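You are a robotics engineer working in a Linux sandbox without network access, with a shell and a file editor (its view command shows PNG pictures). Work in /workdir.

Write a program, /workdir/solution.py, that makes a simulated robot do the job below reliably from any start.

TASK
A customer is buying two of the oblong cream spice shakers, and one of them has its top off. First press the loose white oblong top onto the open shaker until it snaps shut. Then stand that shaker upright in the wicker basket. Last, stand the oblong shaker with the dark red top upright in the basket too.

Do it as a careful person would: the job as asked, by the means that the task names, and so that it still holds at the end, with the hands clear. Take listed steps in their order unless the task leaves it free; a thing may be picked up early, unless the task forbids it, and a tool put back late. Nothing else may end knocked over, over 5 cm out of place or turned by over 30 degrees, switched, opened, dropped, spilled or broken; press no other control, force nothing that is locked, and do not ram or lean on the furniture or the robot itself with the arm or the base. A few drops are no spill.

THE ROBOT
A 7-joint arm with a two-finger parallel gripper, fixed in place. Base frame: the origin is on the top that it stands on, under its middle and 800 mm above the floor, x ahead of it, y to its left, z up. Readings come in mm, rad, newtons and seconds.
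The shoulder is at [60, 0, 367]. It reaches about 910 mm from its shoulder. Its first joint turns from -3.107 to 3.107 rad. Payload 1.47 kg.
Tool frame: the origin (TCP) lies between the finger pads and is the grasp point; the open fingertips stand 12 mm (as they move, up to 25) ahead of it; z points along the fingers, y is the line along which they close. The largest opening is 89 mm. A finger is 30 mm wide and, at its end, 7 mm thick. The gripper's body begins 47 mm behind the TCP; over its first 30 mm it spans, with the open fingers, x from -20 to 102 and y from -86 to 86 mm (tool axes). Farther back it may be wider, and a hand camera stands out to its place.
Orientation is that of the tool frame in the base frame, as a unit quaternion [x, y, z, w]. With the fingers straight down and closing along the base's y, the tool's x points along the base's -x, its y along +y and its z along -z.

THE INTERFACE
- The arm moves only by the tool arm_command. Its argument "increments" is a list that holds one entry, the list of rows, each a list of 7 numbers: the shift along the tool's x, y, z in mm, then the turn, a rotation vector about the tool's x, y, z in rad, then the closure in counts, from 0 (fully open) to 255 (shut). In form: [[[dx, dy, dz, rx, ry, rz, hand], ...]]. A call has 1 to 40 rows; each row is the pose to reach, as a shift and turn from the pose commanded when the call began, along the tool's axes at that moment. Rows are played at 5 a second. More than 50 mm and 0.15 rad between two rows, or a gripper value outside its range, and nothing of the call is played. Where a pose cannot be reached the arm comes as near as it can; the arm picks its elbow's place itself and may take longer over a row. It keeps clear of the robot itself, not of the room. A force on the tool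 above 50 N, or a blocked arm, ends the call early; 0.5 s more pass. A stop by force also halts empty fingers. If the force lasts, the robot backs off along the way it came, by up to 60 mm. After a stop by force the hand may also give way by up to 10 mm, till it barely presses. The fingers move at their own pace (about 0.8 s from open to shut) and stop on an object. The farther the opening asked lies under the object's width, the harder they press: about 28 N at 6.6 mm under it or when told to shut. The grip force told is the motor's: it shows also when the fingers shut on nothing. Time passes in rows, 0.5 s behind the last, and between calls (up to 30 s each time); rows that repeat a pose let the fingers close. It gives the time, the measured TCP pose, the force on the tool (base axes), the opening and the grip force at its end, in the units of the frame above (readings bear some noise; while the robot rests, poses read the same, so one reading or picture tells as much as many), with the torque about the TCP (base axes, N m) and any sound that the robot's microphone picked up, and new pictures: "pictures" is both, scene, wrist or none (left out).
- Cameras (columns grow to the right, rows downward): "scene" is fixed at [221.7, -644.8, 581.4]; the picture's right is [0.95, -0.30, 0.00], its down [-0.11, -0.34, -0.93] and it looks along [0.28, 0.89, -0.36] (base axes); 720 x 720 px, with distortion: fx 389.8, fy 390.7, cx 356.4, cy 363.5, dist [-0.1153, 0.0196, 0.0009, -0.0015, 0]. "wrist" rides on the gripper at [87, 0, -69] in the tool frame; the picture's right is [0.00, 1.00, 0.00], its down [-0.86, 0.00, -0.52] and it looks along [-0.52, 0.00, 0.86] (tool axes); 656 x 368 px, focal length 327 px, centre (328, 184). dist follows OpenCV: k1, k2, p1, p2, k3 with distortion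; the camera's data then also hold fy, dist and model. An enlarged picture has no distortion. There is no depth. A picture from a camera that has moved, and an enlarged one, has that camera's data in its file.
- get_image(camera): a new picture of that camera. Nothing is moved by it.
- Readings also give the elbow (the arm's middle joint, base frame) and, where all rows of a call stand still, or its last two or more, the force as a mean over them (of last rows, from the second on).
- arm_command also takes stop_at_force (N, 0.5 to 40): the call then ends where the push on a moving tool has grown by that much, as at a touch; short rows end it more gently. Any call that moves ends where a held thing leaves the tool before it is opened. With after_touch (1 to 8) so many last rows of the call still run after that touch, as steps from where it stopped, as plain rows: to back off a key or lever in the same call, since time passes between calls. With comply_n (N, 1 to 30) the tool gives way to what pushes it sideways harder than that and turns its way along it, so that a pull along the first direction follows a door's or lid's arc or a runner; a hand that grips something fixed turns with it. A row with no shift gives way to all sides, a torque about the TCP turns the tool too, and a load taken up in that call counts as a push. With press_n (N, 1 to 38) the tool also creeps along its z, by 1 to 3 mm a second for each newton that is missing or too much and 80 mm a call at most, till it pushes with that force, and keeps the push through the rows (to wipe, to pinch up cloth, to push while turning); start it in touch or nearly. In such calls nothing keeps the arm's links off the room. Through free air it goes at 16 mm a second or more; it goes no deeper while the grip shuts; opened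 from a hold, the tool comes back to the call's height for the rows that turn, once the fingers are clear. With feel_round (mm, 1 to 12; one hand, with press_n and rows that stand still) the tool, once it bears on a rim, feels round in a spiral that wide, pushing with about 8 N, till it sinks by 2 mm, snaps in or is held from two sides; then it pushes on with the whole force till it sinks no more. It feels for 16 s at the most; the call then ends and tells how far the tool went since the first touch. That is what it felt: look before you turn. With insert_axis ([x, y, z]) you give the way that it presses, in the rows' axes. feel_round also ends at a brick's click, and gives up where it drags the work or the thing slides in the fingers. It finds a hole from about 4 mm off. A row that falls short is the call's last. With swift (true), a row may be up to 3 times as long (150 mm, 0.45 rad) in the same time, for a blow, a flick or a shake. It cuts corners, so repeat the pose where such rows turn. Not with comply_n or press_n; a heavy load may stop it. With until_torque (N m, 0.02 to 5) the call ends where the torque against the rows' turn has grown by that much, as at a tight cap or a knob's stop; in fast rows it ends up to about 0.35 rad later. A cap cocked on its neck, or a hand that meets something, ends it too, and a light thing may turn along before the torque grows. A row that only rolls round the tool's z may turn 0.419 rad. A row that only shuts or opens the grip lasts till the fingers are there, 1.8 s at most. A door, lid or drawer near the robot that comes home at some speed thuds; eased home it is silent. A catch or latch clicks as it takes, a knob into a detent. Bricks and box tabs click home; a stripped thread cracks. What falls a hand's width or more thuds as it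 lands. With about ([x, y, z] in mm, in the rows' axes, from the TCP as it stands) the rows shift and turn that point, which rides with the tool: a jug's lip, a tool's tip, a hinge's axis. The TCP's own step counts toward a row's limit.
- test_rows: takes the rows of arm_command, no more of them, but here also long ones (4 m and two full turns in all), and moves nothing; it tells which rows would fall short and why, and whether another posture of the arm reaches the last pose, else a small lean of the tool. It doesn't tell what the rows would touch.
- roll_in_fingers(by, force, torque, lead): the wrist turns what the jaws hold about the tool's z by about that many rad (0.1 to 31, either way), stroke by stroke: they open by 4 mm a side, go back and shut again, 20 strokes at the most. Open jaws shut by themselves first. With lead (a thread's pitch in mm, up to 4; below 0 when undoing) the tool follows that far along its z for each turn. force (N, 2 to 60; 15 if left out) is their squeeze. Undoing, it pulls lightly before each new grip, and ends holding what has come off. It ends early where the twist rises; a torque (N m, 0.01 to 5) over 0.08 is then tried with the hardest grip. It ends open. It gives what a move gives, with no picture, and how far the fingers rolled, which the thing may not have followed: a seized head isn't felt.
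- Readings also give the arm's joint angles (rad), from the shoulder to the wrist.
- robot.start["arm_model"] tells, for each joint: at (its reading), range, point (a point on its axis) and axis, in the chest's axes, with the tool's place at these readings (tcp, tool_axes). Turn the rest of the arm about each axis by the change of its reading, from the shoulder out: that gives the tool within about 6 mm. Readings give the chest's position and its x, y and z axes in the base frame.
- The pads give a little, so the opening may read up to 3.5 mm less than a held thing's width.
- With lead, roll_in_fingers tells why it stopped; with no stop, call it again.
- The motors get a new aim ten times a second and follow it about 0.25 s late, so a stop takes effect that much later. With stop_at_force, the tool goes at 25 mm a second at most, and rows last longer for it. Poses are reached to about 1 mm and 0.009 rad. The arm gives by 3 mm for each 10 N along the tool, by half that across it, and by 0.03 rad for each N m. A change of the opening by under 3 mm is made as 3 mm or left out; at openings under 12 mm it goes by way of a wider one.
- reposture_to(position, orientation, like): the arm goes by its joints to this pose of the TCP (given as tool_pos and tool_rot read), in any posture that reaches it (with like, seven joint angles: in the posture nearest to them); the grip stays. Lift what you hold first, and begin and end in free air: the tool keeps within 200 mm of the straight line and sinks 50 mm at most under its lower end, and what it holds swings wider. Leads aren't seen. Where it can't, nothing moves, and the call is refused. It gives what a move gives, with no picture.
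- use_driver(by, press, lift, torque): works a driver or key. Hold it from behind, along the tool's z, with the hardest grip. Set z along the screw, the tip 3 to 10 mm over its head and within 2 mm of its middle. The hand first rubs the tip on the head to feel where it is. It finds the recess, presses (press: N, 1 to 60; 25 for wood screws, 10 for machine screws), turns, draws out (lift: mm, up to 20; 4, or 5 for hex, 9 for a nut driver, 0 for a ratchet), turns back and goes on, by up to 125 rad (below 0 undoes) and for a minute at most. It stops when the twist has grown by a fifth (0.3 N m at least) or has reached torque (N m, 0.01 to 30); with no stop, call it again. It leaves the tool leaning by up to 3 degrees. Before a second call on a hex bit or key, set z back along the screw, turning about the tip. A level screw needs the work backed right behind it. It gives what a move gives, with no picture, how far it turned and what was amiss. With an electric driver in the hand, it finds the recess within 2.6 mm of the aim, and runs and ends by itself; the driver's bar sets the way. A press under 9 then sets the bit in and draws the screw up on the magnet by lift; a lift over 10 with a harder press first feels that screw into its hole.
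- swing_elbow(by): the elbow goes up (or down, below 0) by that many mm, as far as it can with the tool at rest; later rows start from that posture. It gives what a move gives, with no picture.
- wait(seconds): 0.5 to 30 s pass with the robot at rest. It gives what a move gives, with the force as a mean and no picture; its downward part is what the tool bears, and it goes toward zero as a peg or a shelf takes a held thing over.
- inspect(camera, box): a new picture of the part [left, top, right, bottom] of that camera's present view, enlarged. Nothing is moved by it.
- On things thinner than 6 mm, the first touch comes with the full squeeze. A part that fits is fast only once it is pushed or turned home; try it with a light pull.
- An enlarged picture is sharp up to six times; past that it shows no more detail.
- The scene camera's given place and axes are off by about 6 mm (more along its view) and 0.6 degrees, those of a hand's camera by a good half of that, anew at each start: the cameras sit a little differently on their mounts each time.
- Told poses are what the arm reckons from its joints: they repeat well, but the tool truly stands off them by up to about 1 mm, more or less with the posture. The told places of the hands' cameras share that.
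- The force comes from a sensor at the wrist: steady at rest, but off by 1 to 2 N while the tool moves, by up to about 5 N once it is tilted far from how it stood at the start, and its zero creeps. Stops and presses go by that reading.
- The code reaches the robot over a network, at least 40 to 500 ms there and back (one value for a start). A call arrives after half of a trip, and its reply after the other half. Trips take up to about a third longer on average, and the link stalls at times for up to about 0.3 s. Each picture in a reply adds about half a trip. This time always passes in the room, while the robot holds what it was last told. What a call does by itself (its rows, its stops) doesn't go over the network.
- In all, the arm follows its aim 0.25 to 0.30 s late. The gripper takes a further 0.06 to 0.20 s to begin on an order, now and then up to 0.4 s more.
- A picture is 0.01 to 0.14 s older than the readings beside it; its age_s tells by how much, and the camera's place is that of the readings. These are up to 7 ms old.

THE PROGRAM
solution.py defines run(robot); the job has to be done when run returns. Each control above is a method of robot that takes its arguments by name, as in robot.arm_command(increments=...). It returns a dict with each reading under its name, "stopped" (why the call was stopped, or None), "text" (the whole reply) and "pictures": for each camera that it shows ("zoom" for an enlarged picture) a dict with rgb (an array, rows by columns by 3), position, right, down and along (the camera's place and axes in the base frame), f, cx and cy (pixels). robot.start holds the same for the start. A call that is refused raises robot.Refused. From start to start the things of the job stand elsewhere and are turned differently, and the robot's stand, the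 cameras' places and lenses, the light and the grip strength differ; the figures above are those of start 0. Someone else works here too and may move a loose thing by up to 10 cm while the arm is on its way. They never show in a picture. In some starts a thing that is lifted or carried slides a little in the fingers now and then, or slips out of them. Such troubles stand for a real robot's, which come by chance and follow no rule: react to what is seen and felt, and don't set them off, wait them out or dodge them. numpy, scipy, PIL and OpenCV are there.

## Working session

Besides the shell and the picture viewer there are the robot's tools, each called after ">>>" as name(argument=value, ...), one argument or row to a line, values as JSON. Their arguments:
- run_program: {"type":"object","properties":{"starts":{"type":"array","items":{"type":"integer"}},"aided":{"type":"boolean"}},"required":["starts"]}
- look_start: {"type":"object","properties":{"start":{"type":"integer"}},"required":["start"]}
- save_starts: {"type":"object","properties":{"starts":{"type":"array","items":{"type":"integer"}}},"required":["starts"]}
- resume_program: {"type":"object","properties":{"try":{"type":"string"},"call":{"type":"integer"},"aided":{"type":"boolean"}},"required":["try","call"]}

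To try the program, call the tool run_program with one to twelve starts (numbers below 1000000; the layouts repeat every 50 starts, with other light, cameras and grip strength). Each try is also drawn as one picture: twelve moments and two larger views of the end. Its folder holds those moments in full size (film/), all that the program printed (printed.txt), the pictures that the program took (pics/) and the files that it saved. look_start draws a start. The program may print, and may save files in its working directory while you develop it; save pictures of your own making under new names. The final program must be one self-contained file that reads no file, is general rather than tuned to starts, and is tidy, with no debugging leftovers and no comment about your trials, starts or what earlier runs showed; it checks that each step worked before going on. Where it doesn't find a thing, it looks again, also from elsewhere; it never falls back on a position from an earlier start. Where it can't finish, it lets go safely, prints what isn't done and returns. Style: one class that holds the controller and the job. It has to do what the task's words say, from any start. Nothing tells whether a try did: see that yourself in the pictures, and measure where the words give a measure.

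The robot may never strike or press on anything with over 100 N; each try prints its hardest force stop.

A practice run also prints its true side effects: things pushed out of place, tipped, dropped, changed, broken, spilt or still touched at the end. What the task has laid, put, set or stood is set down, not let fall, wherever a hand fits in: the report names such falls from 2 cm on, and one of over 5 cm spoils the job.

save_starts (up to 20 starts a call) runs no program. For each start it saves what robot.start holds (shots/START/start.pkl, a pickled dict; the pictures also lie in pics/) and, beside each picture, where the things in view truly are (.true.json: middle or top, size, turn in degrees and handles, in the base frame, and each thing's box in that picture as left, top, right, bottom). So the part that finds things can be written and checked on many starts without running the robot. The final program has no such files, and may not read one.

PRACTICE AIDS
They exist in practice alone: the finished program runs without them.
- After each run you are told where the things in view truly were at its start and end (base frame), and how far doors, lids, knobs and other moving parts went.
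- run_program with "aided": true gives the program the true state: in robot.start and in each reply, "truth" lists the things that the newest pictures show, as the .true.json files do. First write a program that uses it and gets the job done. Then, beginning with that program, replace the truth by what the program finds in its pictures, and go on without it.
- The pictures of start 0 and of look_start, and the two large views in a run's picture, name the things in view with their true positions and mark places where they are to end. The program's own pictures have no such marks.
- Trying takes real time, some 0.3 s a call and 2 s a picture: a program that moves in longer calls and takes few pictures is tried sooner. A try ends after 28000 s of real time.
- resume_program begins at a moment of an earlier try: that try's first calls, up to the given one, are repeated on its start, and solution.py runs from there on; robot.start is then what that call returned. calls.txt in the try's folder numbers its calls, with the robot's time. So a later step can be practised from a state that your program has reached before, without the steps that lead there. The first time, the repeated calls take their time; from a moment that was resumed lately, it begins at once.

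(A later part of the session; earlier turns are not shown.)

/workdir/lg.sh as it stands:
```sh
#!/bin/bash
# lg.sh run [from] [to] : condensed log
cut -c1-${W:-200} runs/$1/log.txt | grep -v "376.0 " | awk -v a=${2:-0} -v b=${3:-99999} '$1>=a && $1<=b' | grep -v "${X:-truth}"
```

```bash
cd /workdir && python3 sm.py 050 44; W=200 X='truth\|travel\|locate\|fit basket\|choose_site {kind\|feel_table\|  q \[\|table_height' ./lg.sh 050_start389 20 420 | grep -v "stop_at_force.*w 88\|stop_at_force.*w 70" | cut -c1-190 | head -130
```

```text
050_start300 >open >top th1.64 th1.52 aim(q.99,.72) s-0.8 p-0.0 snap30 | lowq [(0.65, 'white', '144'), (0.66, 'basket', '182'), (0.72, 'top', '101')]
050_start356 >open >top th0.08 th0.18 aim(q.99,.73) 93/470@100 93/471@101 93/471@102 93/471@103 93/471@104 s+0.3 92/465@105 92/465@106 93/477@107 p+0.0 91/476@119 89/474@120 snap22 90/475@121 90/476@122 90/477@123 UNW UNW | lowq [(0.73, 'top', '98'), (0.83, 'basket', '149'), (0.87, 'white', '144')]
050_start363 >open !38:missed the open shaker') >open >top UNW th-1.44 th-0.09 aim(q.98,.97) s-0.5 p-1.4 snap22 UNW | lowq [(0.06, 'open', '37'), (0.74, 'basket', '192'), (0.87, 'basket', '213')]
050_start374 >open >top th0.70 th0.71 aim(q.99,.97) s+7.7 aim(q.99,.98) s-0.1 p-0.0 snap22 | lowq [(0.78, 'basket', '185'), (0.83, 'basket', '153'), (0.87, 'white', '146')]
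050_start385 >open >top th0.04 th0.38 aim(q.98,.97) s+0.1 p-0.2 snap22 | lowq [(0.86, 'basket', '141'), (0.88, 'basket', '127'), (0.88, 'white', '136')]
050_start389 >top th2.04 STOP41 !41:the white top slipped out of t >top th1.98 th2.07 thud STOP110 !110:the white top slipped out of t STOP111 >top th1.89 99/470@175 99/470@176 99/470@177 92/444@178 92/444@179 89/430@180 88/423@181 87/427@182 th1.84 86/426@183 87/427@184 thud STOP186 !188:the white top slipped out of t UNW >top th1.99 th1.89 thud STOP261 !261:the white top slipped out of t >top th1.81 th1.99 !345:the white top is not in sight' UNW >top th2.06 th1.72 aim(q.99,.96) s-0.7 | lowq [(0.4, 'top', '345'), (0.72, 'top', '296'), (0.79, 'basket', '465')]
  21   32.8  things {'basket': '[444.7 -34.0 0.00 0.05]', 'red': '[270.2 19.2 0.00 1.57]', 'open': '[659.4 -35.7 0.00 3.02]', 'top': '[840.5 19.2 0.00 1.57]'} {shift=[3.00 -4.80 -1.50], turn
  21   32.8 close_shaker
  24   44.3     fit top [840.5 19.2 0.00 1.57] -> [841.3 19.6 0.00 1.57] 89.8deg q=0.99
  26   47.1     fit open [659.4 -35.7 0.00 3.02] -> [660.2 -35.6 0.00 3.03] 173.4deg q=0.99
  26   47.1   shaker_may_stay
  26   47.1    = shaker_may_stay True cpu 1.4
  26   47.1   take_top
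  26   47.1     bring_near top
  26   47.1       pick top
  32   60.0         fit top [841.3 19.6 0.00 1.57] -> [841.2 19.7 0.00 1.57] 90.1deg q=0.99
  34   62.6         fit top [841.2 19.7 0.00 1.57] -> [841.2 19.7 0.00 1.57] 90.0deg q=0.97
  39   69.6        = pick {kind=top, pose=[841.3 19.6 21.8 -0.00 0.35], lean=0.35, width=78, yaw=1.57, opening=89.00, offset=[-7.6 -0.28 20.4], square=False, cost=0.55} 
  39   69.6        = choose_site {place=[755.5 39.2 0.00], pose=[755.7 38.9 21.8 0.00 0.35], cost=0.41, enclosed=False} cpu 1.4
  39   69.6       put_down {place=[755.5 39.2 0.00], pose=[755.7 38.9 21.8 0.00 0.35], cost=0.41, enclosed=False}
  41   72.9           *   tcp [821.7, 24.1, 40.9] F [0.6, -0.4, 2.5] w 63.6 stopped in row 2: the held thing left the tool; the commanded pose is now the measured one
  41   72.9       !! put_down RuntimeError('the white top slipped out of the fingers')
  41   72.9     !! bring_near RuntimeError('the white top slipped out of the fingers')
  41   72.9   !! take_top RuntimeError('the white top slipped out of the fingers')
  41   72.9 !! close_shaker RuntimeError('the white top slipped out of the fingers')
  41   72.9 let_go
  43   76.7 survey
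  62  107.0  things {'basket': '[444.8 -33.9 0.00 0.06]', 'red': '[270.4 19.9 0.00 1.57]', 'open': '[659.4 -35.0 0.00 3.02]', 'top': '[826.5 26.2 0.00 1.38]'} {shift=[2.50 -4.60 -1.20], turn
  62  107.0 close_shaker
  65  117.3     fit top [826.5 26.2 0.00 1.38] -> [826.9 26.3 0.00 1.38] 79.1deg q=0.98
  67  120.2     fit open [659.4 -35.0 0.00 3.02] -> [660.0 -35.5 0.00 3.02] 173.2deg q=0.99
  67  120.2   shaker_may_stay
  67  120.2    = shaker_may_stay True cpu 1.1
  67  120.2   take_top
  67  120.2     bring_near top
  67  120.2       pick top
  73  130.9         fit top [826.9 26.3 0.00 1.38] -> [827.3 26.1 0.00 1.38] 79.3deg q=0.99
  75  133.4         fit top [827.3 26.1 0.00 1.38] -> [827.4 26.2 0.00 1.38] 79.2deg q=0.98
  81  141.5        = pick {kind=top, pose=[826.9 26.3 21.4 -0.19 0.31], lean=0.31, width=78, yaw=1.57, opening=89.00, offset=[-7.6 0.27 20.6], square=False, cost=0.52} 
  81  141.5        = choose_site {place=[756.9 68.2 0.00], pose=[758.0 68.2 21.9 6.02 0.31], cost=0.40, enclosed=False} cpu 1.0
  81  141.5       put_down {place=[756.9 68.2 0.00], pose=[758.0 68.2 21.9 6.02 0.31], cost=0.40, enclosed=False}
  84  147.8         *  {'stop_at_force': 3} tcp [759.3, 68.5, 23.8] F [0.1, -0.2, 0.5] w 78.0 stopped in row 11: the force on the tool changed by as much as was asked; the commanded po
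  90  155.9         fit top [756.9 68.2 0.00 1.31] -> [757.4 68.7 0.00 1.30] 74.4deg q=0.99
  90  155.9     pick top
  98  170.0       fit top [757.4 68.7 0.00 1.30] -> [756.6 68.4 0.00 1.30] 74.4deg q=0.99
 101  174.1       fit top [756.6 68.4 0.00 1.30] -> [756.6 68.9 0.00 1.30] 74.4deg q=0.98
 109  184.5      = pick {kind=top, pose=[757.4 68.7 24.6 1.30 0.00], lean=0.00, width=47.00, yaw=0, opening=71.00, offset=[-0.19 -0.78 25.1], square=True, cost=-1.94} 
 109  184.5   seat_top
 109  184.5     aim_top
 110  186.8         *   tcp [756.6, 68.7, 164.3] F [-0.2, 0.3, 0.0] w 34.8 stopped in row 6: the held thing left the tool; the commanded pose is now the measured one heard: thud
 110  186.8     !! aim_top RuntimeError('the white top slipped out of the fingers')
 110  186.8   !! seat_top RuntimeError('the white top slipped out of the fingers')
 110  186.8 !! close_shaker RuntimeError('the white top slipped out of the fingers')
 110  186.8 let_go
 111  187.8   *   tcp [757.6, 69.0, 181.7] F [0.1, 0.1, 0.2] w 34.8 stopped in row 1: the held thing left the tool; the commanded pose is now the measured one
 113  190.6 survey
 135  222.6  things {'basket': '[444.7 -34.3 0.00 0.05]', 'red': '[270.5 19.7 0.00 1.57]', 'open': '[659.6 -35.3 0.00 3.02]', 'top': '[739.3 72.5 0.00 1.14]'} {shift=[2.50 -4.60 -1.40], turn
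 135  222.6 close_shaker
 138  232.4     fit top [739.3 72.5 0.00 1.14] -> [738.7 71.7 0.00 1.14] 65.1deg q=0.99
 138  232.4   turn_top_over
 138  232.4     take_top
 138  232.4       bring_near top
 138  232.4         pick top
 146  246.3           fit top [738.7 71.7 0.00 1.14] -> [737.8 70.9 0.00 1.13] 65.0deg q=0.96
 149  250.4           fit top [737.8 70.9 0.00 1.13] -> [737.6 70.9 0.00 1.13] 64.8deg q=0.84
 155  258.9          = pick {kind=top, pose=[738.7 71.7 24.6 1.14 0.00], lean=0.00, width=47.00, yaw=0, opening=71.00, offset=[0.03 0.21 24.5], square=False, cost=0.05} 
 155  258.9          = choose_site {place=[755.9 -100.4 0.00], pose=[755.7 -100.3 24.5 0.79 0.00], cost=0.85, enclosed=False} cpu 2.0
 155  258.9         put_down {place=[755.9 -100.4 0.00], pose=[755.7 -100.3 24.5 0.79 0.00], cost=0.85, enclosed=False}
 159  267.7           *  {'stop_at_force': 3} tcp [755.5, -100.4, 26.3] F [-0.6, 0.0, 0.5] w 47.2 stopped in row 10: the force on the tool changed by as much as was asked; the commanded po
 168  280.0           fit top [755.9 -100.4 0.00 0.79] -> [756.8 -99.6 0.00 0.79] 45.1deg q=0.99
 168  280.0       pick top
 175  290.6           ELBOW99/470 [-0.089, 1.063, -0.532, 1.541, 1.759, 1.227, -2.358]
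 176  291.6         ELBOW99/470 [-0.087, 1.063, -0.532, 1.541, 1.758, 1.225, -2.356]
 176  291.6         fit top [756.8 -99.6 0.00 0.79] -> [757.3 -98.3 0.00 0.79] 45.1deg q=0.90
 177  293.3         ELBOW99/470 [-0.087, 1.063, -0.532, 1.541, 1.758, 1.225, -2.356]
 178  294.7         ELBOW92/444 [-0.07, 1.148, -0.489, 1.438, 1.798, 1.164, -2.328]
 179  295.8         ELBOW92/444 [-0.07, 1.147, -0.489, 1.44, 1.798, 1.164, -2.328]
 179  295.8         fit top [757.3 -98.3 0.00 0.79] -> [757.0 -98.5 0.00 0.79] 45.2deg q=0.97
 180  297.4         ELBOW89/430 [-0.061, 1.197, -0.471, 1.372, 1.806, 1.133, -2.309]
 181  299.5           ELBOW88/423 [-0.068, 1.218, -0.464, 1.353, 1.81, 1.129, -2.314]
 182  300.3           ELBOW87/427 [-0.066, 1.21, -0.468, 1.358, 1.799, 1.131, -2.299]
 183  301.1         ELBOW86/426 [-0.066, 1.213, -0.459, 1.353, 1.81, 1.127, -2.307]
 184  302.8         ELBOW87/427 [-0.065, 1.208, -0.457, 1.36, 1.817, 1.121, -2.307]
 184  302.8        = pick {kind=top, pose=[740.6 -115.9 27.0 0.79 0.96], lean=0.96, width=47.00, yaw=0, opening=71.00, offset=[-8.9 0.41 34.2], square=True, cost=-0.99} 
 186  307.8     *   tcp [749.0, -105.2, 168.9] F [-0.6, -0.3, 0.3] w 34.8 stopped in row 12: the held thing left the tool; the commanded pose is now the measured on heard: thud
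 188  311.6   !! turn_top_over RuntimeError('the white top slipped out of the fingers')
 188  311.6 !! close_shaker RuntimeError('the white top slipped out of the fingers')
 188  311.6 let_go
 190  314.5 survey
 197  324.2     unwind -0.35
 199  328.2       * reposture_to  tcp [483.1, -153.5, 399.6] F [-0.3, -0.4, 0.2] w 88.8 
 214  350.3  things {'basket': '[444.9 -33.8 0.00 0.05]', 'red': '[270.7 19.9 0.00 1.57]', 'open': '[659.4 -34.7 0.00 3.02]', 'top': '[880.9 26.2 0.00 1.81]'} {shift=[2.70 -4.40 -1.30], turn
 214  350.3 close_shaker
 217  362.7     fit top [880.9 26.2 0.00 1.81] -> [881.5 25.9 0.00 1.81] 103.6deg q=0.99
 219  365.8     fit open [659.4 -34.7 0.00 3.02] -> [660.2 -35.4 0.00 3.03] 173.4deg q=0.99
 219  365.8   shaker_may_stay
 219  365.8    = shaker_may_stay True cpu 1.3
 219  365.8   take_top
 219  365.8     bring_near top
 219  365.8       pick top
 225  376.5         fit top [881.5 25.9 0.00 1.81] -> [881.6 25.5 0.00 1.81] 103.6deg q=0.98
 227  379.0         fit top [881.6 25.5 0.00 1.81] -> [881.5 25.6 0.00 1.81] 103.6deg q=0.98
 232  386.0        = pick {kind=top, pose=[881.5 25.9 23.5 0.24 0.70], lean=0.70, width=78, yaw=1.57, opening=89.00, offset=[-15.6 0.85 18.1], square=False, cost=0.91} 
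 232  386.0        = choose_site {place=[747.4 60.8 0.00], pose=[747.5 61.8 23.9 0.26 0.70], cost=0.76, enclosed=False} cpu 1.3
 232  386.0       put_down {place=[747.4 60.8 0.00], pose=[747.5 61.8 23.9 0.26 0.70], cost=0.76, enclosed=False}
 236  393.7         *  {'stop_at_force': 3} tcp [747.6, 61.8, 25.4] F [0.0, -0.1, 0.9] w 77.2 stopped in row 10: the force on the tool changed by as much as was asked; the commanded po
 242  401.0         fit top [747.4 60.8 0.00 1.83] -> [746.3 61.5 0.00 1.96] 112.3deg q=0.99
 242  401.0     pick top
 250  413.5       fit top [746.3 61.5 0.00 1.96] -> [746.8 60.5 0.00 1.96] 112.3deg q=0.97
 254  418.4       fit top [746.8 60.5 0.00 1.96] -> [746.9 60.3 0.00 1.96] 112.4deg q=0.96
 259  425.9      = pick {kind=top, pose=[746.3 61.5 24.6 -1.18 0.00], lean=0.00, width=47.00, yaw=0, opening=71.00, offset=[0.25 -0.09 24.3], square=True, cost=-1.94} 
 259  425.9   seat_top
 259  425.9     aim_top
 261  429.0         *   tcp [695.0, 20.3, 163.4] F [-0.5, 0.0, 0.4] w 34.8 stopped in row 4: the held thing left the tool; the commanded pose is now the measured one heard: thud
 261  429.0     !! aim_top RuntimeError('the white top slipped out of the fingers')
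 261  429.0   !! seat_top RuntimeError('the white top slipped out of the fingers')
 261  429.0 !! close_shaker RuntimeError('the white top slipped out of the fingers')
 261  429.0 let_go
 263  431.9 survey
 283  465.7  things {'basket': '[445.0 -33.7 0.00 0.06]', 'red': '[270.6 20.2 0.00 1.57]', 'open': '[659.4 -34.6 0.00 3.02]', 'top': '[698.2 7.2 0.00 2.63]'} {shift=[2.60 -4.40 -1.30], turn=
 283  465.7 close_shaker
 286  477.2     fit top [698.2 7.2 0.00 2.63] -> [698.0 6.90 0.00 2.65] 151.7deg q=0.99
 286  477.2   turn_top_over
 286  477.2     take_top
 286  477.2       bring_near top
 286  477.2         pick top
 294  489.1           fit top [698.0 6.90 0.00 2.65] -> [697.0 6.52 0.00 2.64] 151.4deg q=0.88
 296  491.6           fit top [697.0 6.52 0.00 2.64] -> [696.6 7.1 0.00 2.65] 151.6deg q=0.72
 301  498.8          = pick {kind=top, pose=[698.0 6.90 17.6 1.08 0.00], lean=0.00, width=78, yaw=1.57, opening=89.00, offset=[-0.08 -0.23 18.2], square=False, cost=0.26} 
 301  498.8          = choose_site {place=[716.5 -99.0 0.00], pose=[716.5 -99.3 18.2 6.02 0.00], cost=1.18, enclosed=False} cpu 2.0
 301  498.8         put_down {place=[716.5 -99.0 0.00], pose=[716.5 -99.3 18.2 6.02 0.00], cost=1.18, enclosed=False}
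 307  510.3           *  {'stop_at_force': 3} tcp [715.7, -98.4, 18.6] F [0.2, -0.1, 0.6] w 77.6 stopped in row 11: the force on the tool changed by as much as was asked; the commanded po
 313  518.4           fit top [716.5 -99.0 0.00 1.31] -> [717.0 -99.3 0.00 1.21] 69.6deg q=0.99
 313  518.4       pick top
 322  531.0         fit top [717.0 -99.3 0.00 1.21] -> [716.5 -97.5 0.00 1.22] 69.8deg q=0.93
 327  537.0         fit top [716.5 -97.5 0.00 1.22] -> [716.4 -98.1 0.00 1.22] 69.7deg q=0.95
```

```bash
cd /workdir && wc job.py && cat mk.py && sed -n 1,330p job.py
```

```text
 1085  6752 57468 job.py
import sys
s=open('/workdir/job.py').read()
if sys.argv[1]=='dev':
    s+='\n_EXTRA = %r\n'%sys.argv[2:]+open('/workdir/wrap_dev.py').read()
open('/workdir/solution.py','w').write(s)
compile(s,'s','exec')
"""Snap the white top onto the open shaker, then stand that shaker and the red-topped one in the basket.

Lengths are in mm and angles in rad. A thing's pose is (x, y, z of its foot, yaw of its long axis).
The hand's pose is (x, y, z, heading, lean): its camera side faces the heading, and the lean tips
the fingers from straight down toward the heading.
"""
from itertools import product
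from types import SimpleNamespace as Record

import cv2
import numpy as np
from scipy.ndimage import distance_transform_edt
from scipy.optimize import least_squares, minimize
from scipy.spatial.transform import Rotation

SHOULDER = np.array([60.0, 0.0, 367.0])
CAMERA = np.array([87.0, 0.0, -69.0])
WRIST = 247.0  # how far the wrist's bend lies behind the TCP
UP = np.array([0.0, 0.0, 1.0])
RISE = np.array([0.0, 0.0, 1.0, 0.0, 0.0])
LOOK_DOWN = 0.545  # the lean at which the hand camera looks straight down
TURN_LEAN = np.radians(55)  # rolled by half a turn at this lean, the hand turns a flat load well past upright
FULL_OPENING = 89.0
CLEAR_HEIGHT = 300.0  # from here up the hand is above all that stands on the table
SURVEY_HEIGHT = 376.0
SURVEY_STEP = 0.35
CELL = 2.0  # of the maps of the table
SEAT = 52.0  # height of the top's lower edge where it sits loosely on the shaker
BASKET_FLOOR = 7.0
ATTEMPTS = 8

# layers: (height, half length, half width) of rounded oblongs, the widest first; power: their squareness;
# cue: what sets the thing off from the table; levels: the heights at which it is searched for;
# hollow: half sizes of an inner edge; sure: the rating from which a find counts.
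SHAPES = {
    'open': Record(name='open shaker', layers=((60, 32.1, 19.6), (1, 29.2, 17.8)), power=3.9, cue='pale',
                   levels=(15, 35, 55), hollow=(24, 12), sure=0.4),
    'top': Record(name='white top', layers=((11, 39, 23.5), (0.5, 39, 23.5), (15, 37.3, 22.5)), power=3.8,
                  cue='pale', levels=(4, 11), hollow=None, sure=0.62),
    'white': Record(name='white-topped shaker', layers=((62, 39, 23.5), (51.5, 39, 23.5), (66, 37.3, 22.5)),
                    power=3.8, cue='pale', levels=(56, 66), hollow=None, sure=0.55),
    'red': Record(name='red-topped shaker', layers=((61, 49.8, 23.5), (51.5, 49.8, 23.5), (66, 47.3, 22.1)),
                  power=3.9, cue='red', levels=(56, 66), hollow=None, sure=0.5),
    'basket': Record(name='basket', layers=((79, 131, 106.5),), power=2.0, cue='brown',
                     levels=(79,), hollow=None, sure=0.45),
}


# ---------------------------------------------------------------- geometry

def wrap(angle, period=2 * np.pi):
    return (angle + period / 2) % period - period / 2


def spin(angle):
    c, s = np.cos(angle), np.sin(angle)
    return np.array([[c, -s, 0], [s, c, 0], [0, 0, 1]])


def bearing(point):
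    return np.arctan2(point[..., 1], point[..., 0] - SHOULDER[0])


def radius(point):
    return np.hypot(point[..., 1], point[..., 0] - SHOULDER[0])


def tool_axes(heading, lean):
    c, s = np.cos(lean), np.sin(lean)
    return spin(heading) @ np.array([[c, 0, s], [0, -1, 0], [s, 0, -c]])


def reachable(tcp, heading, lean, spare=7):
    """Whether the wrist lies within the arm's span, with some to spare, and the last joint has room."""
    along = tool_axes(heading, lean)[:, 2]
    wrist = tcp - WRIST * along - SHOULDER
    ahead = wrist @ along
    span = np.hypot(ahead, np.linalg.norm(wrist - ahead[..., None] * along, axis=-1) - 76)
    return (span <= 648 - spare) & (span >= 125) & (np.abs(wrap(heading - bearing(tcp))) < 1.8)


def drawn_in(pose):
    """The pose, moved toward the robot if it lies beyond the arm's span."""
    pose = np.array(pose, float)
    while radius(pose) > 550 and not reachable(pose[:3], pose[3], pose[4]):
        pose[:3] -= 3 * spin(bearing(pose))[:, 0]
    return pose


def path(start, goal, step):
    """Hand poses up to the goal; the hand turns by way of facing outward, and long ways go round the robot."""
    start, goal = np.array(start, float), np.array(goal, float)
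    for pose in (start, goal):
        pose[3] = bearing(pose) + wrap(pose[3] - bearing(pose))
    change = goal - start
    length = np.linalg.norm(change[:3])
    long_way = np.linalg.norm(change[:2]) > 150
    sweep = bearing(goal) - bearing(start)
    if long_way:
        length = max(length, np.linalg.norm([radius(goal) - radius(start), change[2],
                                             sweep * max(radius(goal), radius(start))]))
    count = int(np.ceil(max(length / step, np.hypot(*change[3:]) / 0.12, 1)))
    share = np.arange(1, count + 1) / count
    poses = start + share[:, None] * change
    if long_way:
        reach = radius(start) + share * (radius(goal) - radius(start))
        angle = bearing(start) + share * sweep
        poses[:, 0], poses[:, 1] = SHOULDER[0] + reach * np.cos(angle), reach * np.sin(angle)
    return poses


def fingertip(opening):
    """How far the fingertips stand ahead of the TCP; they swing forward as they close."""
    return np.sqrt(55 ** 2 - (opening / 2 - 9) ** 2) - 30


def block(xs, ys, zs):
    """Points on the faces of a box."""
    axes = [np.linspace(low, high, int(np.ceil((high - low) / 13)) + 1) for low, high in (xs, ys, zs)]
    points = np.stack(np.meshgrid(*axes), -1).reshape(-1, 3)
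    return points[((points == points.min(0)) | (points == points.max(0))).any(1)]


def hand_points(opening):
    """The hand's outer shape in tool axes: fingers and their links, body, camera, cable box, and the wrist's bend."""
    half, tip = opening / 2, fingertip(opening)
    finger = np.vstack([block((-15, 15), (half, half + 8), (tip - 18, tip)),
                        block((-15, 15), (half, half + 16), (tip - 42, tip - 18)),
                        block((-18, 18), (half, half + 40), (-80, tip - 46))])
    return np.vstack([finger, finger * [1, -1, 1], block((-20, 102), (-46, 46), (-80, -47)),
                      block((-75, 40), (-36, 36), (-135, -77)), block((-45, 45), (-36, 36), (-200, -135)),
                      oblong(85, 85, 2, 24)[0] - 205 * UP, oblong(125, 125, 2, 36)[0] - WRIST * UP])


def oblong(length, width, power, count):
    """Evenly spaced points on a rounded oblong of these half sizes, and their outward normals."""
    angle = np.linspace(0, 2 * np.pi, 721)
    unit = np.c_[np.cos(angle), np.sin(angle)]
    unit /= (np.abs(unit) ** power).sum(1, keepdims=True) ** (1 / power)
    arc = np.r_[0, np.cumsum(np.linalg.norm(np.diff(unit * [length, width], axis=0), axis=1))]
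    stops = (np.arange(count) + 0.5) / count * arc[-1]
    unit = np.c_[np.interp(stops, arc, unit[:, 0]), np.interp(stops, arc, unit[:, 1]), np.zeros(count)]
    normals = np.sign(unit) * np.abs(unit) ** (power - 1) / [length, width, 1]
    return unit * [length, width, 0], normals / np.linalg.norm(normals, axis=1, keepdims=True)


def footprint(kind, margin):
    _, length, width = SHAPES[kind].layers[0]
    return oblong(length + margin, width + margin, SHAPES[kind].power, 36)[0]


def silhouette(kind, eye):
    """The points of a thing that form its outline as seen from the eye, and their normals, in its own axes."""
    shape = SHAPES[kind]
    _, length, width = shape.layers[0]
    points, normals = oblong(length, width, shape.power, 72)
    stack = np.array([points * [a / length, b / width, 0] + z * UP for z, a, b in shape.layers])
    spread = ((stack - eye) * normals).sum(-1) / (eye[2] - stack[..., 2])
    return stack[spread.argmax(0), np.arange(len(points))], normals


# ---------------------------------------------------------------- pictures

def blur(image, sigma):
    return cv2.GaussianBlur(image, (2 * int(2.5 * sigma) + 1,) * 2, sigma)


def disc(size):
    return cv2.getStructuringElement(cv2.MORPH_ELLIPSE, (2 * int(size / CELL) + 1,) * 2)


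def project(view, points):
    local = (points - view.eye) @ view.axes.T
    return view.centre + view.f * local[..., :2] / np.maximum(local[..., 2:], 1)


def sample(image, pixels):
    """The image's values at an array (rows, columns, 2) of pixels; NaN outside."""
    return cv2.remap(image, pixels.astype(np.float32), None, cv2.INTER_LINEAR, borderValue=np.nan)


def cues(rgb):
    """Maps in which the things stand out from the wood, in sun and shade alike."""
    r, g, b = np.log(rgb.astype(np.float32) + 6).transpose(2, 0, 1)
    grey = (r + g + b) / 3
    detail = blur(grey, 0.9) - blur(grey, 4)
    gloom = np.maximum(np.median(g) - 0.55 - g, 0)
    return {'pale': blur(2 * b - 1.5 * r - 2.5 * gloom, 0.8), 'red': blur(2 * (r - g), 0.8),
            'brown': blur(2 * (r - g) - b, 1.5), 'dark': blur(-b, 1.5),
            'grain': detail / np.sqrt(blur(detail ** 2, 5) + 0.012 ** 2)}


def sharpness(rgb):
    """How sharply the colour changes at each pixel, whichever side is the brighter."""
    slopes = np.gradient(blur(np.log(rgb.astype(np.float32) + 6), 0.8), axis=(0, 1))
    return np.log1p(np.sqrt(np.square(slopes).sum((0, 3))) / 0.04)


def find_edges(view, kind, pose, reach):
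    """Look across the expected outline, up to reach either way, for the steepest fall of the thing's cue."""
    turn = spin(pose[3])
    points, normals = silhouette(kind, (view.eye - pose[:3]) @ turn)
    placed = pose[:3] + points @ turn.T
    pixels = project(view, placed)
    tangent = project(view, placed + np.cross(UP, normals) @ turn.T) - pixels
    across = tangent[:, ::-1] * [-1, 1] / np.maximum(np.linalg.norm(tangent, axis=1, keepdims=True), 1e-6)
    span = np.clip(reach * view.f / np.linalg.norm(placed.mean(0) - view.eye), 2.5, 40)
    steps = np.arange(-int(2 * span) - 3, int(2 * span) + 4) / 2
    profile = sample(view.cues[SHAPES[kind].cue], pixels[:, None] + steps[:, None] * across[:, None])
    fall, steps = profile[:, :-4] - profile[:, 4:], steps[2:-2]
    seen = np.isfinite(fall[:, np.abs(steps) <= 2.5]).all(1)
    fall = np.nan_to_num(fall)
    best = (fall * (1 - 0.5 * (steps / span) ** 2))[:, 1:-1].argmax(1) + 1
    before, peak, after = (fall[np.arange(len(best)), best + k] for k in (-1, 0, 1))
    offset = steps[best] + np.clip((after - before) / np.maximum(4 * (2 * peak - before - after), 1e-6), -0.5, 0.5)
    return Record(view=view, points=points, pixels=pixels + offset[:, None] * across, across=across,
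                  seen=seen, weight=np.clip(peak / 0.22, 0, 1) * seen)


def fit(kind, views, pose, reaches=(8, 4, 2)):
    """Fit a thing's outline to the views. Returns its pose and the share of the outline that lies on an edge."""
    coarse = 2.5 if kind == 'basket' else 1.0
    pose = np.array(pose, float)

    def misses(change):
        place, turn = pose[:3] + [change[0], change[1], 0], spin(pose[3] + change[2] / 40)
        gaps = [((project(e.view, place + e.points @ turn.T) - e.pixels) * e.across).sum(1) for e in edges]
        return (np.concatenate(gaps) + change[3]) / coarse

    for reach in reaches:
        edges = [find_edges(view, kind, pose, reach * coarse) for view in views]
        edges = [e for e in edges if e.seen.mean() > 0.25]
        if not edges:
            return pose, 0.0
        weight = np.concatenate([e.weight for e in edges])
        # The fourth unknown is how much fatter the picture's blur makes the outline.
        change = least_squares(lambda c: np.r_[misses(c) * weight, c[:3] * 0.03, np.full(6, 0.4 * c[3])],
                               np.zeros(4), loss='soft_l1' if reach > 5 else 'cauchy', f_scale=0.8, max_nfev=20).x
        on_edge = weight * np.exp(-0.5 * (misses(change) / 1.3) ** 2)
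        pose = pose + [change[0], change[1], 0, change[2] / 40]
    return pose, on_edge.sum() / sum(e.seen.sum() for e in edges)


def find_hinge(view, pose):
    """The top's pose, slid lengthwise and turned until its dark hinge line lies across its middle."""
    shifts, turns = (grid.ravel() for grid in np.meshgrid(np.arange(-12, 12, 0.25), np.arange(-0.16, 0.16, 0.005)))
    along, across = np.broadcast_arrays(shifts[:, None] - np.outer(turns, range(-19, 20)), np.arange(-19, 20))
    lines = np.dstack([along, across, np.full(along.shape, 15)])
    behind, on, ahead = (sample(view.cues['dark'], project(view, pose[:3] + (lines + [x, 0, 0]) @ spin(pose[3]).T))
                         for x in (-2.5, 0, 2.5))
    best = np.nan_to_num(on - np.maximum(behind, ahead)).mean(1).argmax()
    return pose + np.r_[shifts[best] * spin(pose[3])[:, 0], turns[best]]


def shows_sieve(view, pose):
    """Whether the top lies upside down: one half of it then shows the chequer of the sieve's holes."""
    patch = np.stack(np.broadcast_arrays(np.arange(5, 27)[:, None], np.arange(-12, 13), 4), -1)
    halves = np.array([sample(view.cues['dark'], project(view, pose[:3] + patch @ spin(pose[3] + turn).T))
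                       for turn in (0, np.pi)])
    steps = halves[:, 3:] - halves[:, :-3]
    return np.median(np.nan_to_num(np.abs(steps[..., 3:] - steps[..., :-3])), (1, 2)).max() > 0.045


class ShakerJob:
    """The controller, with what it knows of the table, and the job."""

    def __init__(self, robot):
        self.robot = robot
        self.closure = 0.0
        self.held = None
        self.snapped = False
        self.upturned = False
        self.mount = Record(shift=np.zeros(3), turn=np.zeros(3), zoom=1.0, known=False)
        self.table_height = 0.0
        self.columns = [0.0, SURVEY_STEP, -SURVEY_STEP]
        self.things = {}
        self.runners_up = {}
        self.heights = None
        self.read(robot.start)

    # ------------------------------------------------------------ the job

    def run(self):
        steps = [('press the white top onto the open shaker', self.close_shaker),
                 ('stand the white-topped shaker in the basket', lambda: self.stand_in_basket('white')),
                 ('stand the red-topped shaker in the basket', lambda: self.stand_in_basket('red')),
                 ('see that the white-topped shaker still stands there', lambda: self.stand_in_basket('white'))]
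        while steps and self.attempt(steps[0][1]):
            steps.pop(0)
        try:
            self.let_go()
        except (RuntimeError, self.robot.Refused) as trouble:
            print('Could not withdraw:', trouble)
        print('Not done: ' + '; '.join(text for text, _ in steps) if steps else 'Done.')

    def attempt(self, step):
        """Try a step; after any trouble put down what is held, look the table over and try again."""
        troubled = False
        for _ in range(ATTEMPTS):
            try:
                if troubled or self.heights is None:
                    self.let_go()
                    self.survey()
                step()
                return True
            except (RuntimeError, self.robot.Refused) as trouble:
                print('Trouble:', trouble)
                troubled = True
        return False

    def close_shaker(self):
        if self.snapped:
            return
        if 'white' not in self.things:
            self.locate('top')
            if self.upturned:
                self.turn_top_over()
            self.locate('open')
            if not self.shaker_may_stay():
                self.bring_near('open')
            self.take_top()
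            if self.upturned:
                raise RuntimeError('the white top lies upside down')
            self.seat_top()
        self.press_top()

    def shaker_may_stay(self):
        """Whether the open shaker can be worked on from straight above and leaves room to fetch the top."""
        shaker = self.things['open']
        room = self.room_to_grip('open', shaker[None, :3], shaker[3], self.obstacles('open'))[0]
```

```bash
cd /workdir && sed -n 330,720p job.py
```

```text
        room = self.room_to_grip('open', shaker[None, :3], shaker[3], self.obstacles('open'))[0]
        return self.cost_of_top() < 2.0 and room > 3

    def bring_near(self, kind):
        """Move a thing to a free place that the hand can reach from straight above."""
        self.pick(kind)
        self.put_down(self.choose_site(self.held))
        self.locate(kind)

    def take_top(self):
        """Take the top across its width, where it can't swing in the fingers."""
        for _ in range(3):
            if self.choose_grasp('top').square:
                break
            self.bring_near('top')
        if not self.pick('top').square:
            raise RuntimeError('no square hold on the white top')

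    def turn_top_over(self):
        """Hold the top by one end, roll the hand, stand the top on its other end and let it tip over."""
        self.take_top()
        if not self.upturned:
            raise RuntimeError('the white top does not lie upside down after all')
        unrolled, roll = self.tool, -np.copysign(min(np.pi, 3 + abs(self.joints[6])), self.joints[6])
        try:
            self.glide(13 * spin(self.pose[3])[:, 0] + 140 * UP)
            self.rise(150)
            self.glide(turn=roll * UP)
            self.glide((80 - self.tcp[2]) * UP)
            self.glide((53 - self.tcp[2]) * UP, step=2, touch=3)
            self.held = None
            self.grip(FULL_OPENING)
            self.glide(-50 * self.tool[:, 2], step=8)
        finally:
            self.glide((170 - self.tcp[2]) * UP)
            x, y, _ = self.tool[:, 0] @ unrolled
            self.glide(turn=-(wrap(np.arctan2(y, x) - roll / 2) + roll / 2) * UP)
        self.locate('top')
        if self.upturned:
            raise RuntimeError('the white top did not tip over')

    def seat_top(self):
        """Lower the held top onto the rim until it sinks into its seat; a higher touch means that it missed."""
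        for misses, nudge in enumerate([(0, 0), (0, 0), (0, 0.9), (0, -0.9), (1.8, 0), (-1.8, 0)]):
            seat = self.aim_top()
            seat[:2] += spin(seat[3])[:2, :2] @ nudge
            self.move(np.r_[seat[:2], self.pose[2], seat[3:]])
            self.settle(seat + 12 * RISE)
            self.move(self.pose - (self.pose[2] - seat[2] + 3) * RISE, step=1.5, touch=3)
            if self.pose[2] < seat[2] + 1.8 + 0.5 * misses:
                self.things['white'] = self.things.pop('open')
                self.release()
                del self.things['top']
                return
            self.move(self.pose + 6 * RISE)
        raise RuntimeError('the top does not sink onto the rim')

    def aim_top(self):
        """Measure the rim and the held top in one picture. Returns the hand's pose that joins them."""
        rim, grasp = self.things['open'], self.held
        for _ in range(3):
            heading = bearing(rim) + wrap(rim[3] - bearing(rim), np.pi)
            seat = np.r_[rim[:3] + SEAT * UP - tool_axes(heading, grasp.lean) @ grasp.offset, heading, grasp.lean]
            back = np.r_[spin(heading) @ [-46, 0, 85], 0, 0]
            self.travel(seat + back)
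            view = self.look(mask_load=False)
            expected, rim = rim, self.confirm('open', view)
            top = find_hinge(view, np.r_[self.tcp + self.tool @ (grasp.offset * [1, 0, 1]), self.pose[3]])
            outlined, quality = fit('top', [view], top, (2, 1.5))
            top += quality * (outlined - top)  # against a pale background the outline counts for less
            grasp.offset, grasp.yaw = (top[:3] - self.tcp) @ self.tool, wrap(top[3] - self.pose[3], np.pi)
            if np.linalg.norm(rim[:2] - expected[:2]) < 5:
                break
        turn = wrap(rim[3] - top[3], np.pi)
        return np.r_[rim[:3] + SEAT * UP + spin(turn) @ (self.tcp - top[:3]), self.pose[3] + turn, grasp.lean]

    def press_top(self):
        """Press on the middle of the seated top with the shut fingertips, harder and harder, until it snaps."""
        shaker = self.things['white']
        heading = bearing(shaker) + wrap(shaker[3] - bearing(shaker), np.pi)
        self.travel([shaker[0], shaker[1], 150, heading, 0])
        shaker = self.confirm('white', self.look())
        on_top = np.r_[shaker[:2], SEAT + 15 + fingertip(0), heading, 0]
        self.grip(0)
        self.settle(on_top + 14 * RISE)
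        self.move(on_top - 5 * RISE, step=2, touch=3)
        if abs(self.pose[2] - on_top[2]) < 3.2:
            for force in (14, 22, 30, 38, 38):
                if not self.snapped:
                    self.command([[0] * 6 + [self.closure]] * 6, press_n=force, comply_n=2)
            for force in (12, 2):
                self.command([[0] * 6 + [self.closure]] * 5, press_n=force, comply_n=2)
        self.move(self.pose + 50 * RISE, step=10, exact=False)
        self.grip(FULL_OPENING)
        if not self.snapped:
            self.things['top'] = self.confirm('white', self.look()) + [0, 0, SEAT, 0]
            self.things['open'] = self.things.pop('white')
            self.bring_near('top')
            raise RuntimeError('the top did not snap shut')

    def stand_in_basket(self, kind):
        if not self.in_basket(kind):
            self.pick(kind)
            self.put_down(self.site_in_basket())
            if not self.in_basket(kind):
                raise RuntimeError(f'the {SHAPES[kind].name} does not stand in the basket')

    def in_basket(self, kind):
        """Look whether a shaker stands upright in the basket."""
        self.locate('basket')
        self.locate(kind)
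        basket = self.things['basket']
        along, across, _ = (self.things[kind] - basket)[:3] @ spin(basket[3])
        return np.hypot(along / 100, across / 80) < 1

    def site_in_basket(self):
        """Carry the held shaker over a free half of the basket; if that has moved, look for it from higher up."""
        site = self.free_half()
        self.travel(site.pose + 95 * RISE)
        if fit('basket', [self.look()], self.things['basket'], (2,))[1] < 0.57:
            self.move(drawn_in(site.pose + 240 * RISE + np.r_[spin(site.pose[3]) @ [70, 0, 0], 0, 0]), step=25)
            rating, found = self.search('basket', [self.look()])[0]
            if rating < 0.25:
                raise RuntimeError('the basket is not where it was')
            self.things['basket'] = found
            site = self.free_half()
            self.travel(site.pose + 95 * RISE)
        return site

    def free_half(self):
        """The site for the held shaker: crosswise in the basket's half that lies farther from the other shaker."""
        grasp, basket = self.held, self.things['basket']
        halves = [basket[:3] + side * spin(basket[3])[:, 0] + BASKET_FLOOR * UP for side in (-42, 42)]
        other = self.things.get('red' if grasp.kind == 'white' else 'white', SHOULDER)
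        place = max(halves, key=lambda half: np.linalg.norm(half[:2] - other[:2]))
        heading = bearing(place) + wrap(basket[3] + np.pi / 2 - grasp.yaw - bearing(place), np.pi)
        pose = np.r_[place - tool_axes(heading, grasp.lean) @ grasp.offset, heading, grasp.lean]
        return Record(place=place, pose=pose, enclosed=True)

    # ------------------------------------------------------------ handling

    def pick(self, kind):
        """Grip a thing, looking on the way whether it and the basket are still where they were."""
        self.locate('basket')
        for _ in range(3):
            grasp, planned = self.choose_grasp(kind), self.things[kind]
            along = np.r_[tool_axes(*grasp.pose[3:])[:, 2], 0, 0]
            self.travel(drawn_in(grasp.pose - 75 * along))
            change = self.confirm(kind, self.look()) - planned
            if np.linalg.norm(change[:2]) < 4 and abs(change[3]) < 0.1:
                break
        else:
            raise RuntimeError(f'the {SHAPES[kind].name} does not stay in place')
        goal = grasp.pose + [change[0], change[1], 0, change[3], 0]
        self.grip(grasp.opening)
        self.settle(goal - 30 * along, 1.0)
        if fit(kind, [self.look()], self.things[kind], (4, 2))[1] < 0.3:
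            blocked = True
        elif kind == 'top' and planned[2] == 0:
            blocked = self.move(goal - 6 * along, step=5, touch=6) or not self.feel_table()
        else:
            blocked = self.move(goal, step=5, touch=6)
        if not blocked:
            self.settle(goal, 0.7)
            self.grip(grasp.width - 12)
        if blocked or not -5 < self.width - grasp.width < 7:
            self.grip(grasp.opening)
            self.move(self.pose - 50 * along, step=15, exact=False)
            raise RuntimeError(f'missed the {SHAPES[kind].name}')
        grasp.offset = (self.things[kind][:3] - self.tcp) @ self.tool
        self.held = grasp
        return grasp

    def feel_table(self):
        """Touch the table with the fingertips and count heights from there. Returns whether it was the table."""
        expected = fingertip(self.width) * np.cos(self.pose[4]) + 15 * np.sin(self.pose[4])
        touched = self.move(self.pose + (expected - 8 - self.pose[2]) * RISE, step=2, touch=3)
        error = self.pose[2] - expected
        if not touched or error > 7:
            return False
        self.table_height += error
        self.move(self.pose + 4 * RISE, exact=False)
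        return True

    def put_down(self, site):
        """Carry the held thing to the site, lower it until it bears, and let go. No site is tried twice."""
        cv2.circle(self.free, tuple(map(int, self.cells(site.place)[::-1])), int(30 / CELL), 0, -1)
        if not site.enclosed:
            self.travel(site.pose + 14 * RISE)
        above = self.pose
        blocked = site.enclosed and self.move(site.pose + 14 * RISE, step=5, touch=4)
        if blocked or not self.move(site.pose - 10 * RISE, step=2, touch=3):
            self.move(above, step=15)
            raise RuntimeError('found no floor to set the load on')
        self.things[self.held.kind] = np.r_[site.place, self.pose[3] + self.held.yaw]
        self.release()

    def release(self):
        opening, self.held = min(self.held.width + 15, FULL_OPENING), None
        self.grip(opening)
        self.move(self.pose - np.r_[22 * self.tool[:, 2], 0, 0], step=8, exact=False)
        self.rise(self.pose[2] + 55)
        self.grip(FULL_OPENING)

    def let_go(self):
        """Set down whatever is held and take the open hand up, clear of everything."""
        if self.held:
            self.put_down(self.choose_site(self.held))
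        self.rise(205)
        self.grip(FULL_OPENING)

    # ------------------------------------------------------------ planning

    def obstacles(self, *without):
        """Heights on the table, a little widened, with the job's things where they now stand."""
        heights = self.heights.copy()
        for kind, pose in self.things.items():
            if kind not in without:
                layer = np.zeros_like(heights)
                self.paint(layer, kind, pose, 1, pose[2] + max(SHAPES[kind].layers)[0] + 3 * (kind == 'basket'))
                if kind == 'basket':
                    self.paint(layer, kind, pose, -30, BASKET_FLOOR)
                heights = np.maximum(heights, layer)
        return cv2.dilate(heights, disc(6))

    def clearance(self, heights, places, points):
        """For each place, how far the points, shifted there, stay above whatever stands on the table."""
        points = points[points[:, 2] + places[:, 2].min() < heights.max() + 40]
        shifted = places[:, None] + points
        below = heights[self.cells(shifted)]
        return np.where(below > 0, shifted[..., 2] - below, 40).min(1, initial=40)

    def way_in(self, heights, tcps, hand, heading, lean):
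        """For each TCP, the hand's clearance there and along its approach."""
        axes, backs = tool_axes(heading, lean), (0, 30, 60) if lean else (0,)
        return np.min([self.clearance(heights, tcps - back * axes[:, 2], hand @ axes.T) for back in backs], 0)

    def square_lean(self, kind):
        """The lean of the grasp that is wanted: upright, except to turn the top over."""
        return TURN_LEAN if kind == 'top' and self.upturned else 0

    def grasp_pose(self, kind, place, heading, lean, width, depth=0, short=0):
        """Where the TCP goes, short of the thing's middle by so much.

        The open shaker's rim lies depth down the pads; tops are taken by their skirts.
        """
        if lean >= self.square_lean(kind) > 0:
            short = max(short, 23)
        axes, place = tool_axes(heading, lean), place - short * spin(heading)[:, 0]
        if kind == 'open':
            return place + 59 * UP - depth * axes[:, 2] - 0.6 * max(depth - 4, 0) * axes[:, 0]
        lowest = 1.5 if kind == 'top' else 47
        return place + (lowest + fingertip(width) * np.cos(lean) + 15 * np.sin(lean)) * UP

    def choose_grasp(self, kind):
        """The most upright and central grasp within reach that keeps the hand off the thing's neighbours."""
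        if kind not in self.things:
            raise RuntimeError(f'the {SHAPES[kind].name} is not in sight')
        pose = self.things[kind]
        heights = self.obstacles(kind, 'open' if pose[2] >= SEAT else None)
        _, length, width = SHAPES[kind].layers[0]
        sides = [(0, 2 * width), (np.pi / 2, 2 * length)] if kind in ('open', 'top') else [(0, 2 * width)]
        skews = {'open': (0, 0.15, -0.15, 0.3, -0.3), 'top': (0, 0.15, -0.15)}.get(kind, (0,))
        depths = (3, 7, 11, 15) if kind == 'open' else (0,)
        options = []
        for (side, size), flip, skew in product(sides, (0, np.pi), skews):
            heading, opening = wrap(pose[3] + side + flip + skew), min(size + 24, FULL_OPENING)
            hand = hand_points(opening)
            holds = [(depth, 0) for depth in depths] + [(depths[-1], s) for s in range(1, 16 if side else 30, 7)]
            for lean, (depth, short) in product(np.radians(np.arange(0, 58, 2.5)), holds):
                tcp = self.grasp_pose(kind, pose[:3], heading, lean, size, depth, short)
                spare = 0 if short else 7
                if not reachable(tcp, heading, lean, spare) or short and lean < 0.7:
                    continue
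                room = self.way_in(heights, tcp[None], hand, heading, lean)[0]
                square = side == skew == short == 0 and 0 <= lean - self.square_lean(kind) < 0.1 and room > 0
                cost = (lean + 0.13 * side + 3 * abs(skew) + (depth + short + 7 - spare) / 25 + 0.06 * max(12 - room, 0)
                        + 0.05 * abs(wrap(heading - bearing(tcp))) - 2 * (square and kind == 'top'))
                options.append(Record(kind=kind, pose=np.r_[tcp, heading, lean], lean=lean, width=size, yaw=side,
                                      opening=opening, offset=(pose[:3] - tcp) @ tool_axes(heading, lean),
                                      square=square, cost=cost))
        if not options:
            raise RuntimeError(f'the {SHAPES[kind].name} is out of reach')
        return min(options, key=lambda option: option.cost)

    def room_to_grip(self, kind, places, yaw, heights):
        """The clearance of a square grip across the thing's width, with some reach to spare."""
        best, lean = np.full(len(places), -100.0), self.square_lean(kind)
        for heading in (yaw, yaw + np.pi):
            tcps = self.grasp_pose('top' if kind == 'top' else 'white', places, heading, lean, 47)
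            usable = reachable(tcps * [1.01, 1.01, 1], heading, lean) & (np.cos(heading - bearing(tcps)) > -0.05)
            room = self.way_in(heights, tcps, hand_points(77), heading, lean)
            best = np.maximum(best, np.where(usable, room, -100))
        return best

    def cost_of_top(self):
        """How hard it is, as things stand, to get a square hold on the top."""
        grasp = self.choose_grasp('top')
        return grasp.cost + (0 if grasp.square else min((site.cost for site in self.sites(grasp)), default=9))

    def choose_site(self, grasp):
        """The best place for a thing; the open shaker is also to stay out of the top's way."""
        sites = self.sites(grasp)
        if not sites:
            raise RuntimeError('no free place on the table')
        if grasp.kind == 'open' and 'top' in self.things:
            stood = self.things['open']
            for site in sites:
                self.things['open'] = np.r_[site.place, site.pose[3] + grasp.yaw]
                site.cost += self.cost_of_top()
            self.things['open'] = stood
        return min(sites, key=lambda site: site.cost)

    def sites(self, grasp):
        """Some free places on the table where the hand can set a thing down and then take it from above."""
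        kind, heights = grasp.kind, self.obstacles(grasp.kind)
        free = (self.free > 0) & (heights == 0)
        elbow_room = distance_transform_edt(free) * CELL
        places = np.argwhere(((elbow_room > 24) & (self.inland > 48))[::4, ::4]) * 4 * CELL + self.origin
        places = np.c_[places, np.zeros(len(places))][(radius(places) > 270) & (radius(places) < 820)]
        cells = self.cells(places)
        base_cost = (np.linalg.norm(places[:, :2] - grasp.pose[:2], axis=1) / 300
                     + cv2.dilate(self.litter, disc(28))[cells]
                     + np.maximum(70 - self.inland[cells], 0) / 60 + np.maximum(45 - elbow_room[cells], 0) / 50)
        hand = hand_points(min(grasp.width + 17, FULL_OPENING))
        headings = np.arange(24) * np.pi / 12
        turn_cost = 2.0 if grasp.lean > 0.6 else 0.15  # to turn a leaning hand, the whole arm has to swing aside
        costs = np.full((len(headings), len(places)), np.inf)
        for cost, heading in zip(costs, headings):
            axes, yaw = tool_axes(heading, grasp.lean), heading + grasp.yaw
            tcps = places - axes @ grasp.offset
            usable = (reachable(tcps, heading, grasp.lean) & (radius(tcps - 200 * axes[:, 2]) > 230)
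                      & free[self.cells(places[:, None] + footprint(kind, 2) @ spin(yaw).T)].all(1))
            if usable.any():
                room = np.minimum(self.clearance(heights, tcps[usable], hand @ axes.T),
                                  self.room_to_grip(kind, places[usable], yaw, heights))
                cost[usable] = (base_cost[usable] + 0.25 * np.maximum(10 - room, 0)
                                + turn_cost * abs(wrap(heading - grasp.pose[3])))
        sites = []
        while len(sites) < 8 and np.isfinite(costs).any():
            turn, index = np.unravel_index(costs.argmin(), costs.shape)
            place, heading = places[index], headings[turn]
            pose = np.r_[place - tool_axes(heading, grasp.lean) @ grasp.offset, heading, grasp.lean]
            lift = self.level(grasp.pose, pose, grasp, heights) - pose[2]
            sites.append(Record(place=place, pose=pose, cost=costs[turn, index] + lift / 120, enclosed=False))
            costs[:, np.linalg.norm(places - place, axis=1) < 40] = np.inf
        return sites

    def level(self, start, goal, load, heights):
        """The lowest height of the TCP at which the hand and its load pass from start to goal."""
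        points = hand_points(load.width if load else FULL_OPENING)
        lowest = 150
        if load:
            bottom = np.vstack([footprint(load.kind, 6), footprint(load.kind, -10)]) @ spin(load.yaw).T
            points = np.vstack([points, load.offset + bottom @ tool_axes(0, load.lean)])
            lowest = 14 - (tool_axes(0, load.lean) @ load.offset)[2]
        for pose in path(start, goal, 12):
            placed = points @ tool_axes(*pose[3:]).T + [pose[0], pose[1], 0]
            below = heights[self.cells(placed)]
            lowest = np.max(below + (14 if load else 35) - placed[:, 2], where=below > 0, initial=lowest)
        return min(lowest, SURVEY_HEIGHT)

    # ------------------------------------------------------------ seeing

    def look(self, mask_load=True):
        """A picture from the resting hand, with the fingers and the load blanked out."""
        picture = self.command([[0] * 6 + [self.closure]] * 2, pictures='wrist')['pictures']['wrist']
        view = Record(picture=picture, tcp=self.tcp, tool=self.tool, cues=cues(picture['rgb']))
        self.place_camera(view)
        half, tip = self.width / 2, fingertip(self.width)
        finger = np.array([(x, half + y, z) for x in (-16, 16)
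                           for y, z in ((-0.7, tip + 1), (9, tip + 1), (-0.7, -45), (32, -45))])
        solids = [finger, finger * [1, -1, 1]]
        if self.held and mask_load:
            ring = footprint(self.held.kind, 4) @ spin(self.held.yaw).T
            solids.append(self.held.offset + np.vstack([ring, ring + 70 * UP]) @ tool_axes(0, self.held.lean))
        hidden = np.zeros(picture['rgb'].shape[:2], np.uint8)
        for solid in solids:
            outline = cv2.convexHull(project(view, self.tcp + solid @ self.tool.T).astype(np.int32))
            cv2.fillConvexPoly(hidden, outline, 1)
        if not self.mount.known:
            hidden = cv2.dilate(hidden, np.ones((31, 31), np.uint8))
        for cue in view.cues.values():
            cue[hidden > 0] = np.nan
        return view

    def place_camera(self, view):
        """Give a view the camera's place, corrected for how the camera sits on its mount."""
        picture = view.picture
        turn = Rotation.from_rotvec(view.tool @ self.mount.turn).as_matrix()
        view.eye = np.array(picture['position']) + view.tool @ self.mount.shift - self.table_height * UP
```

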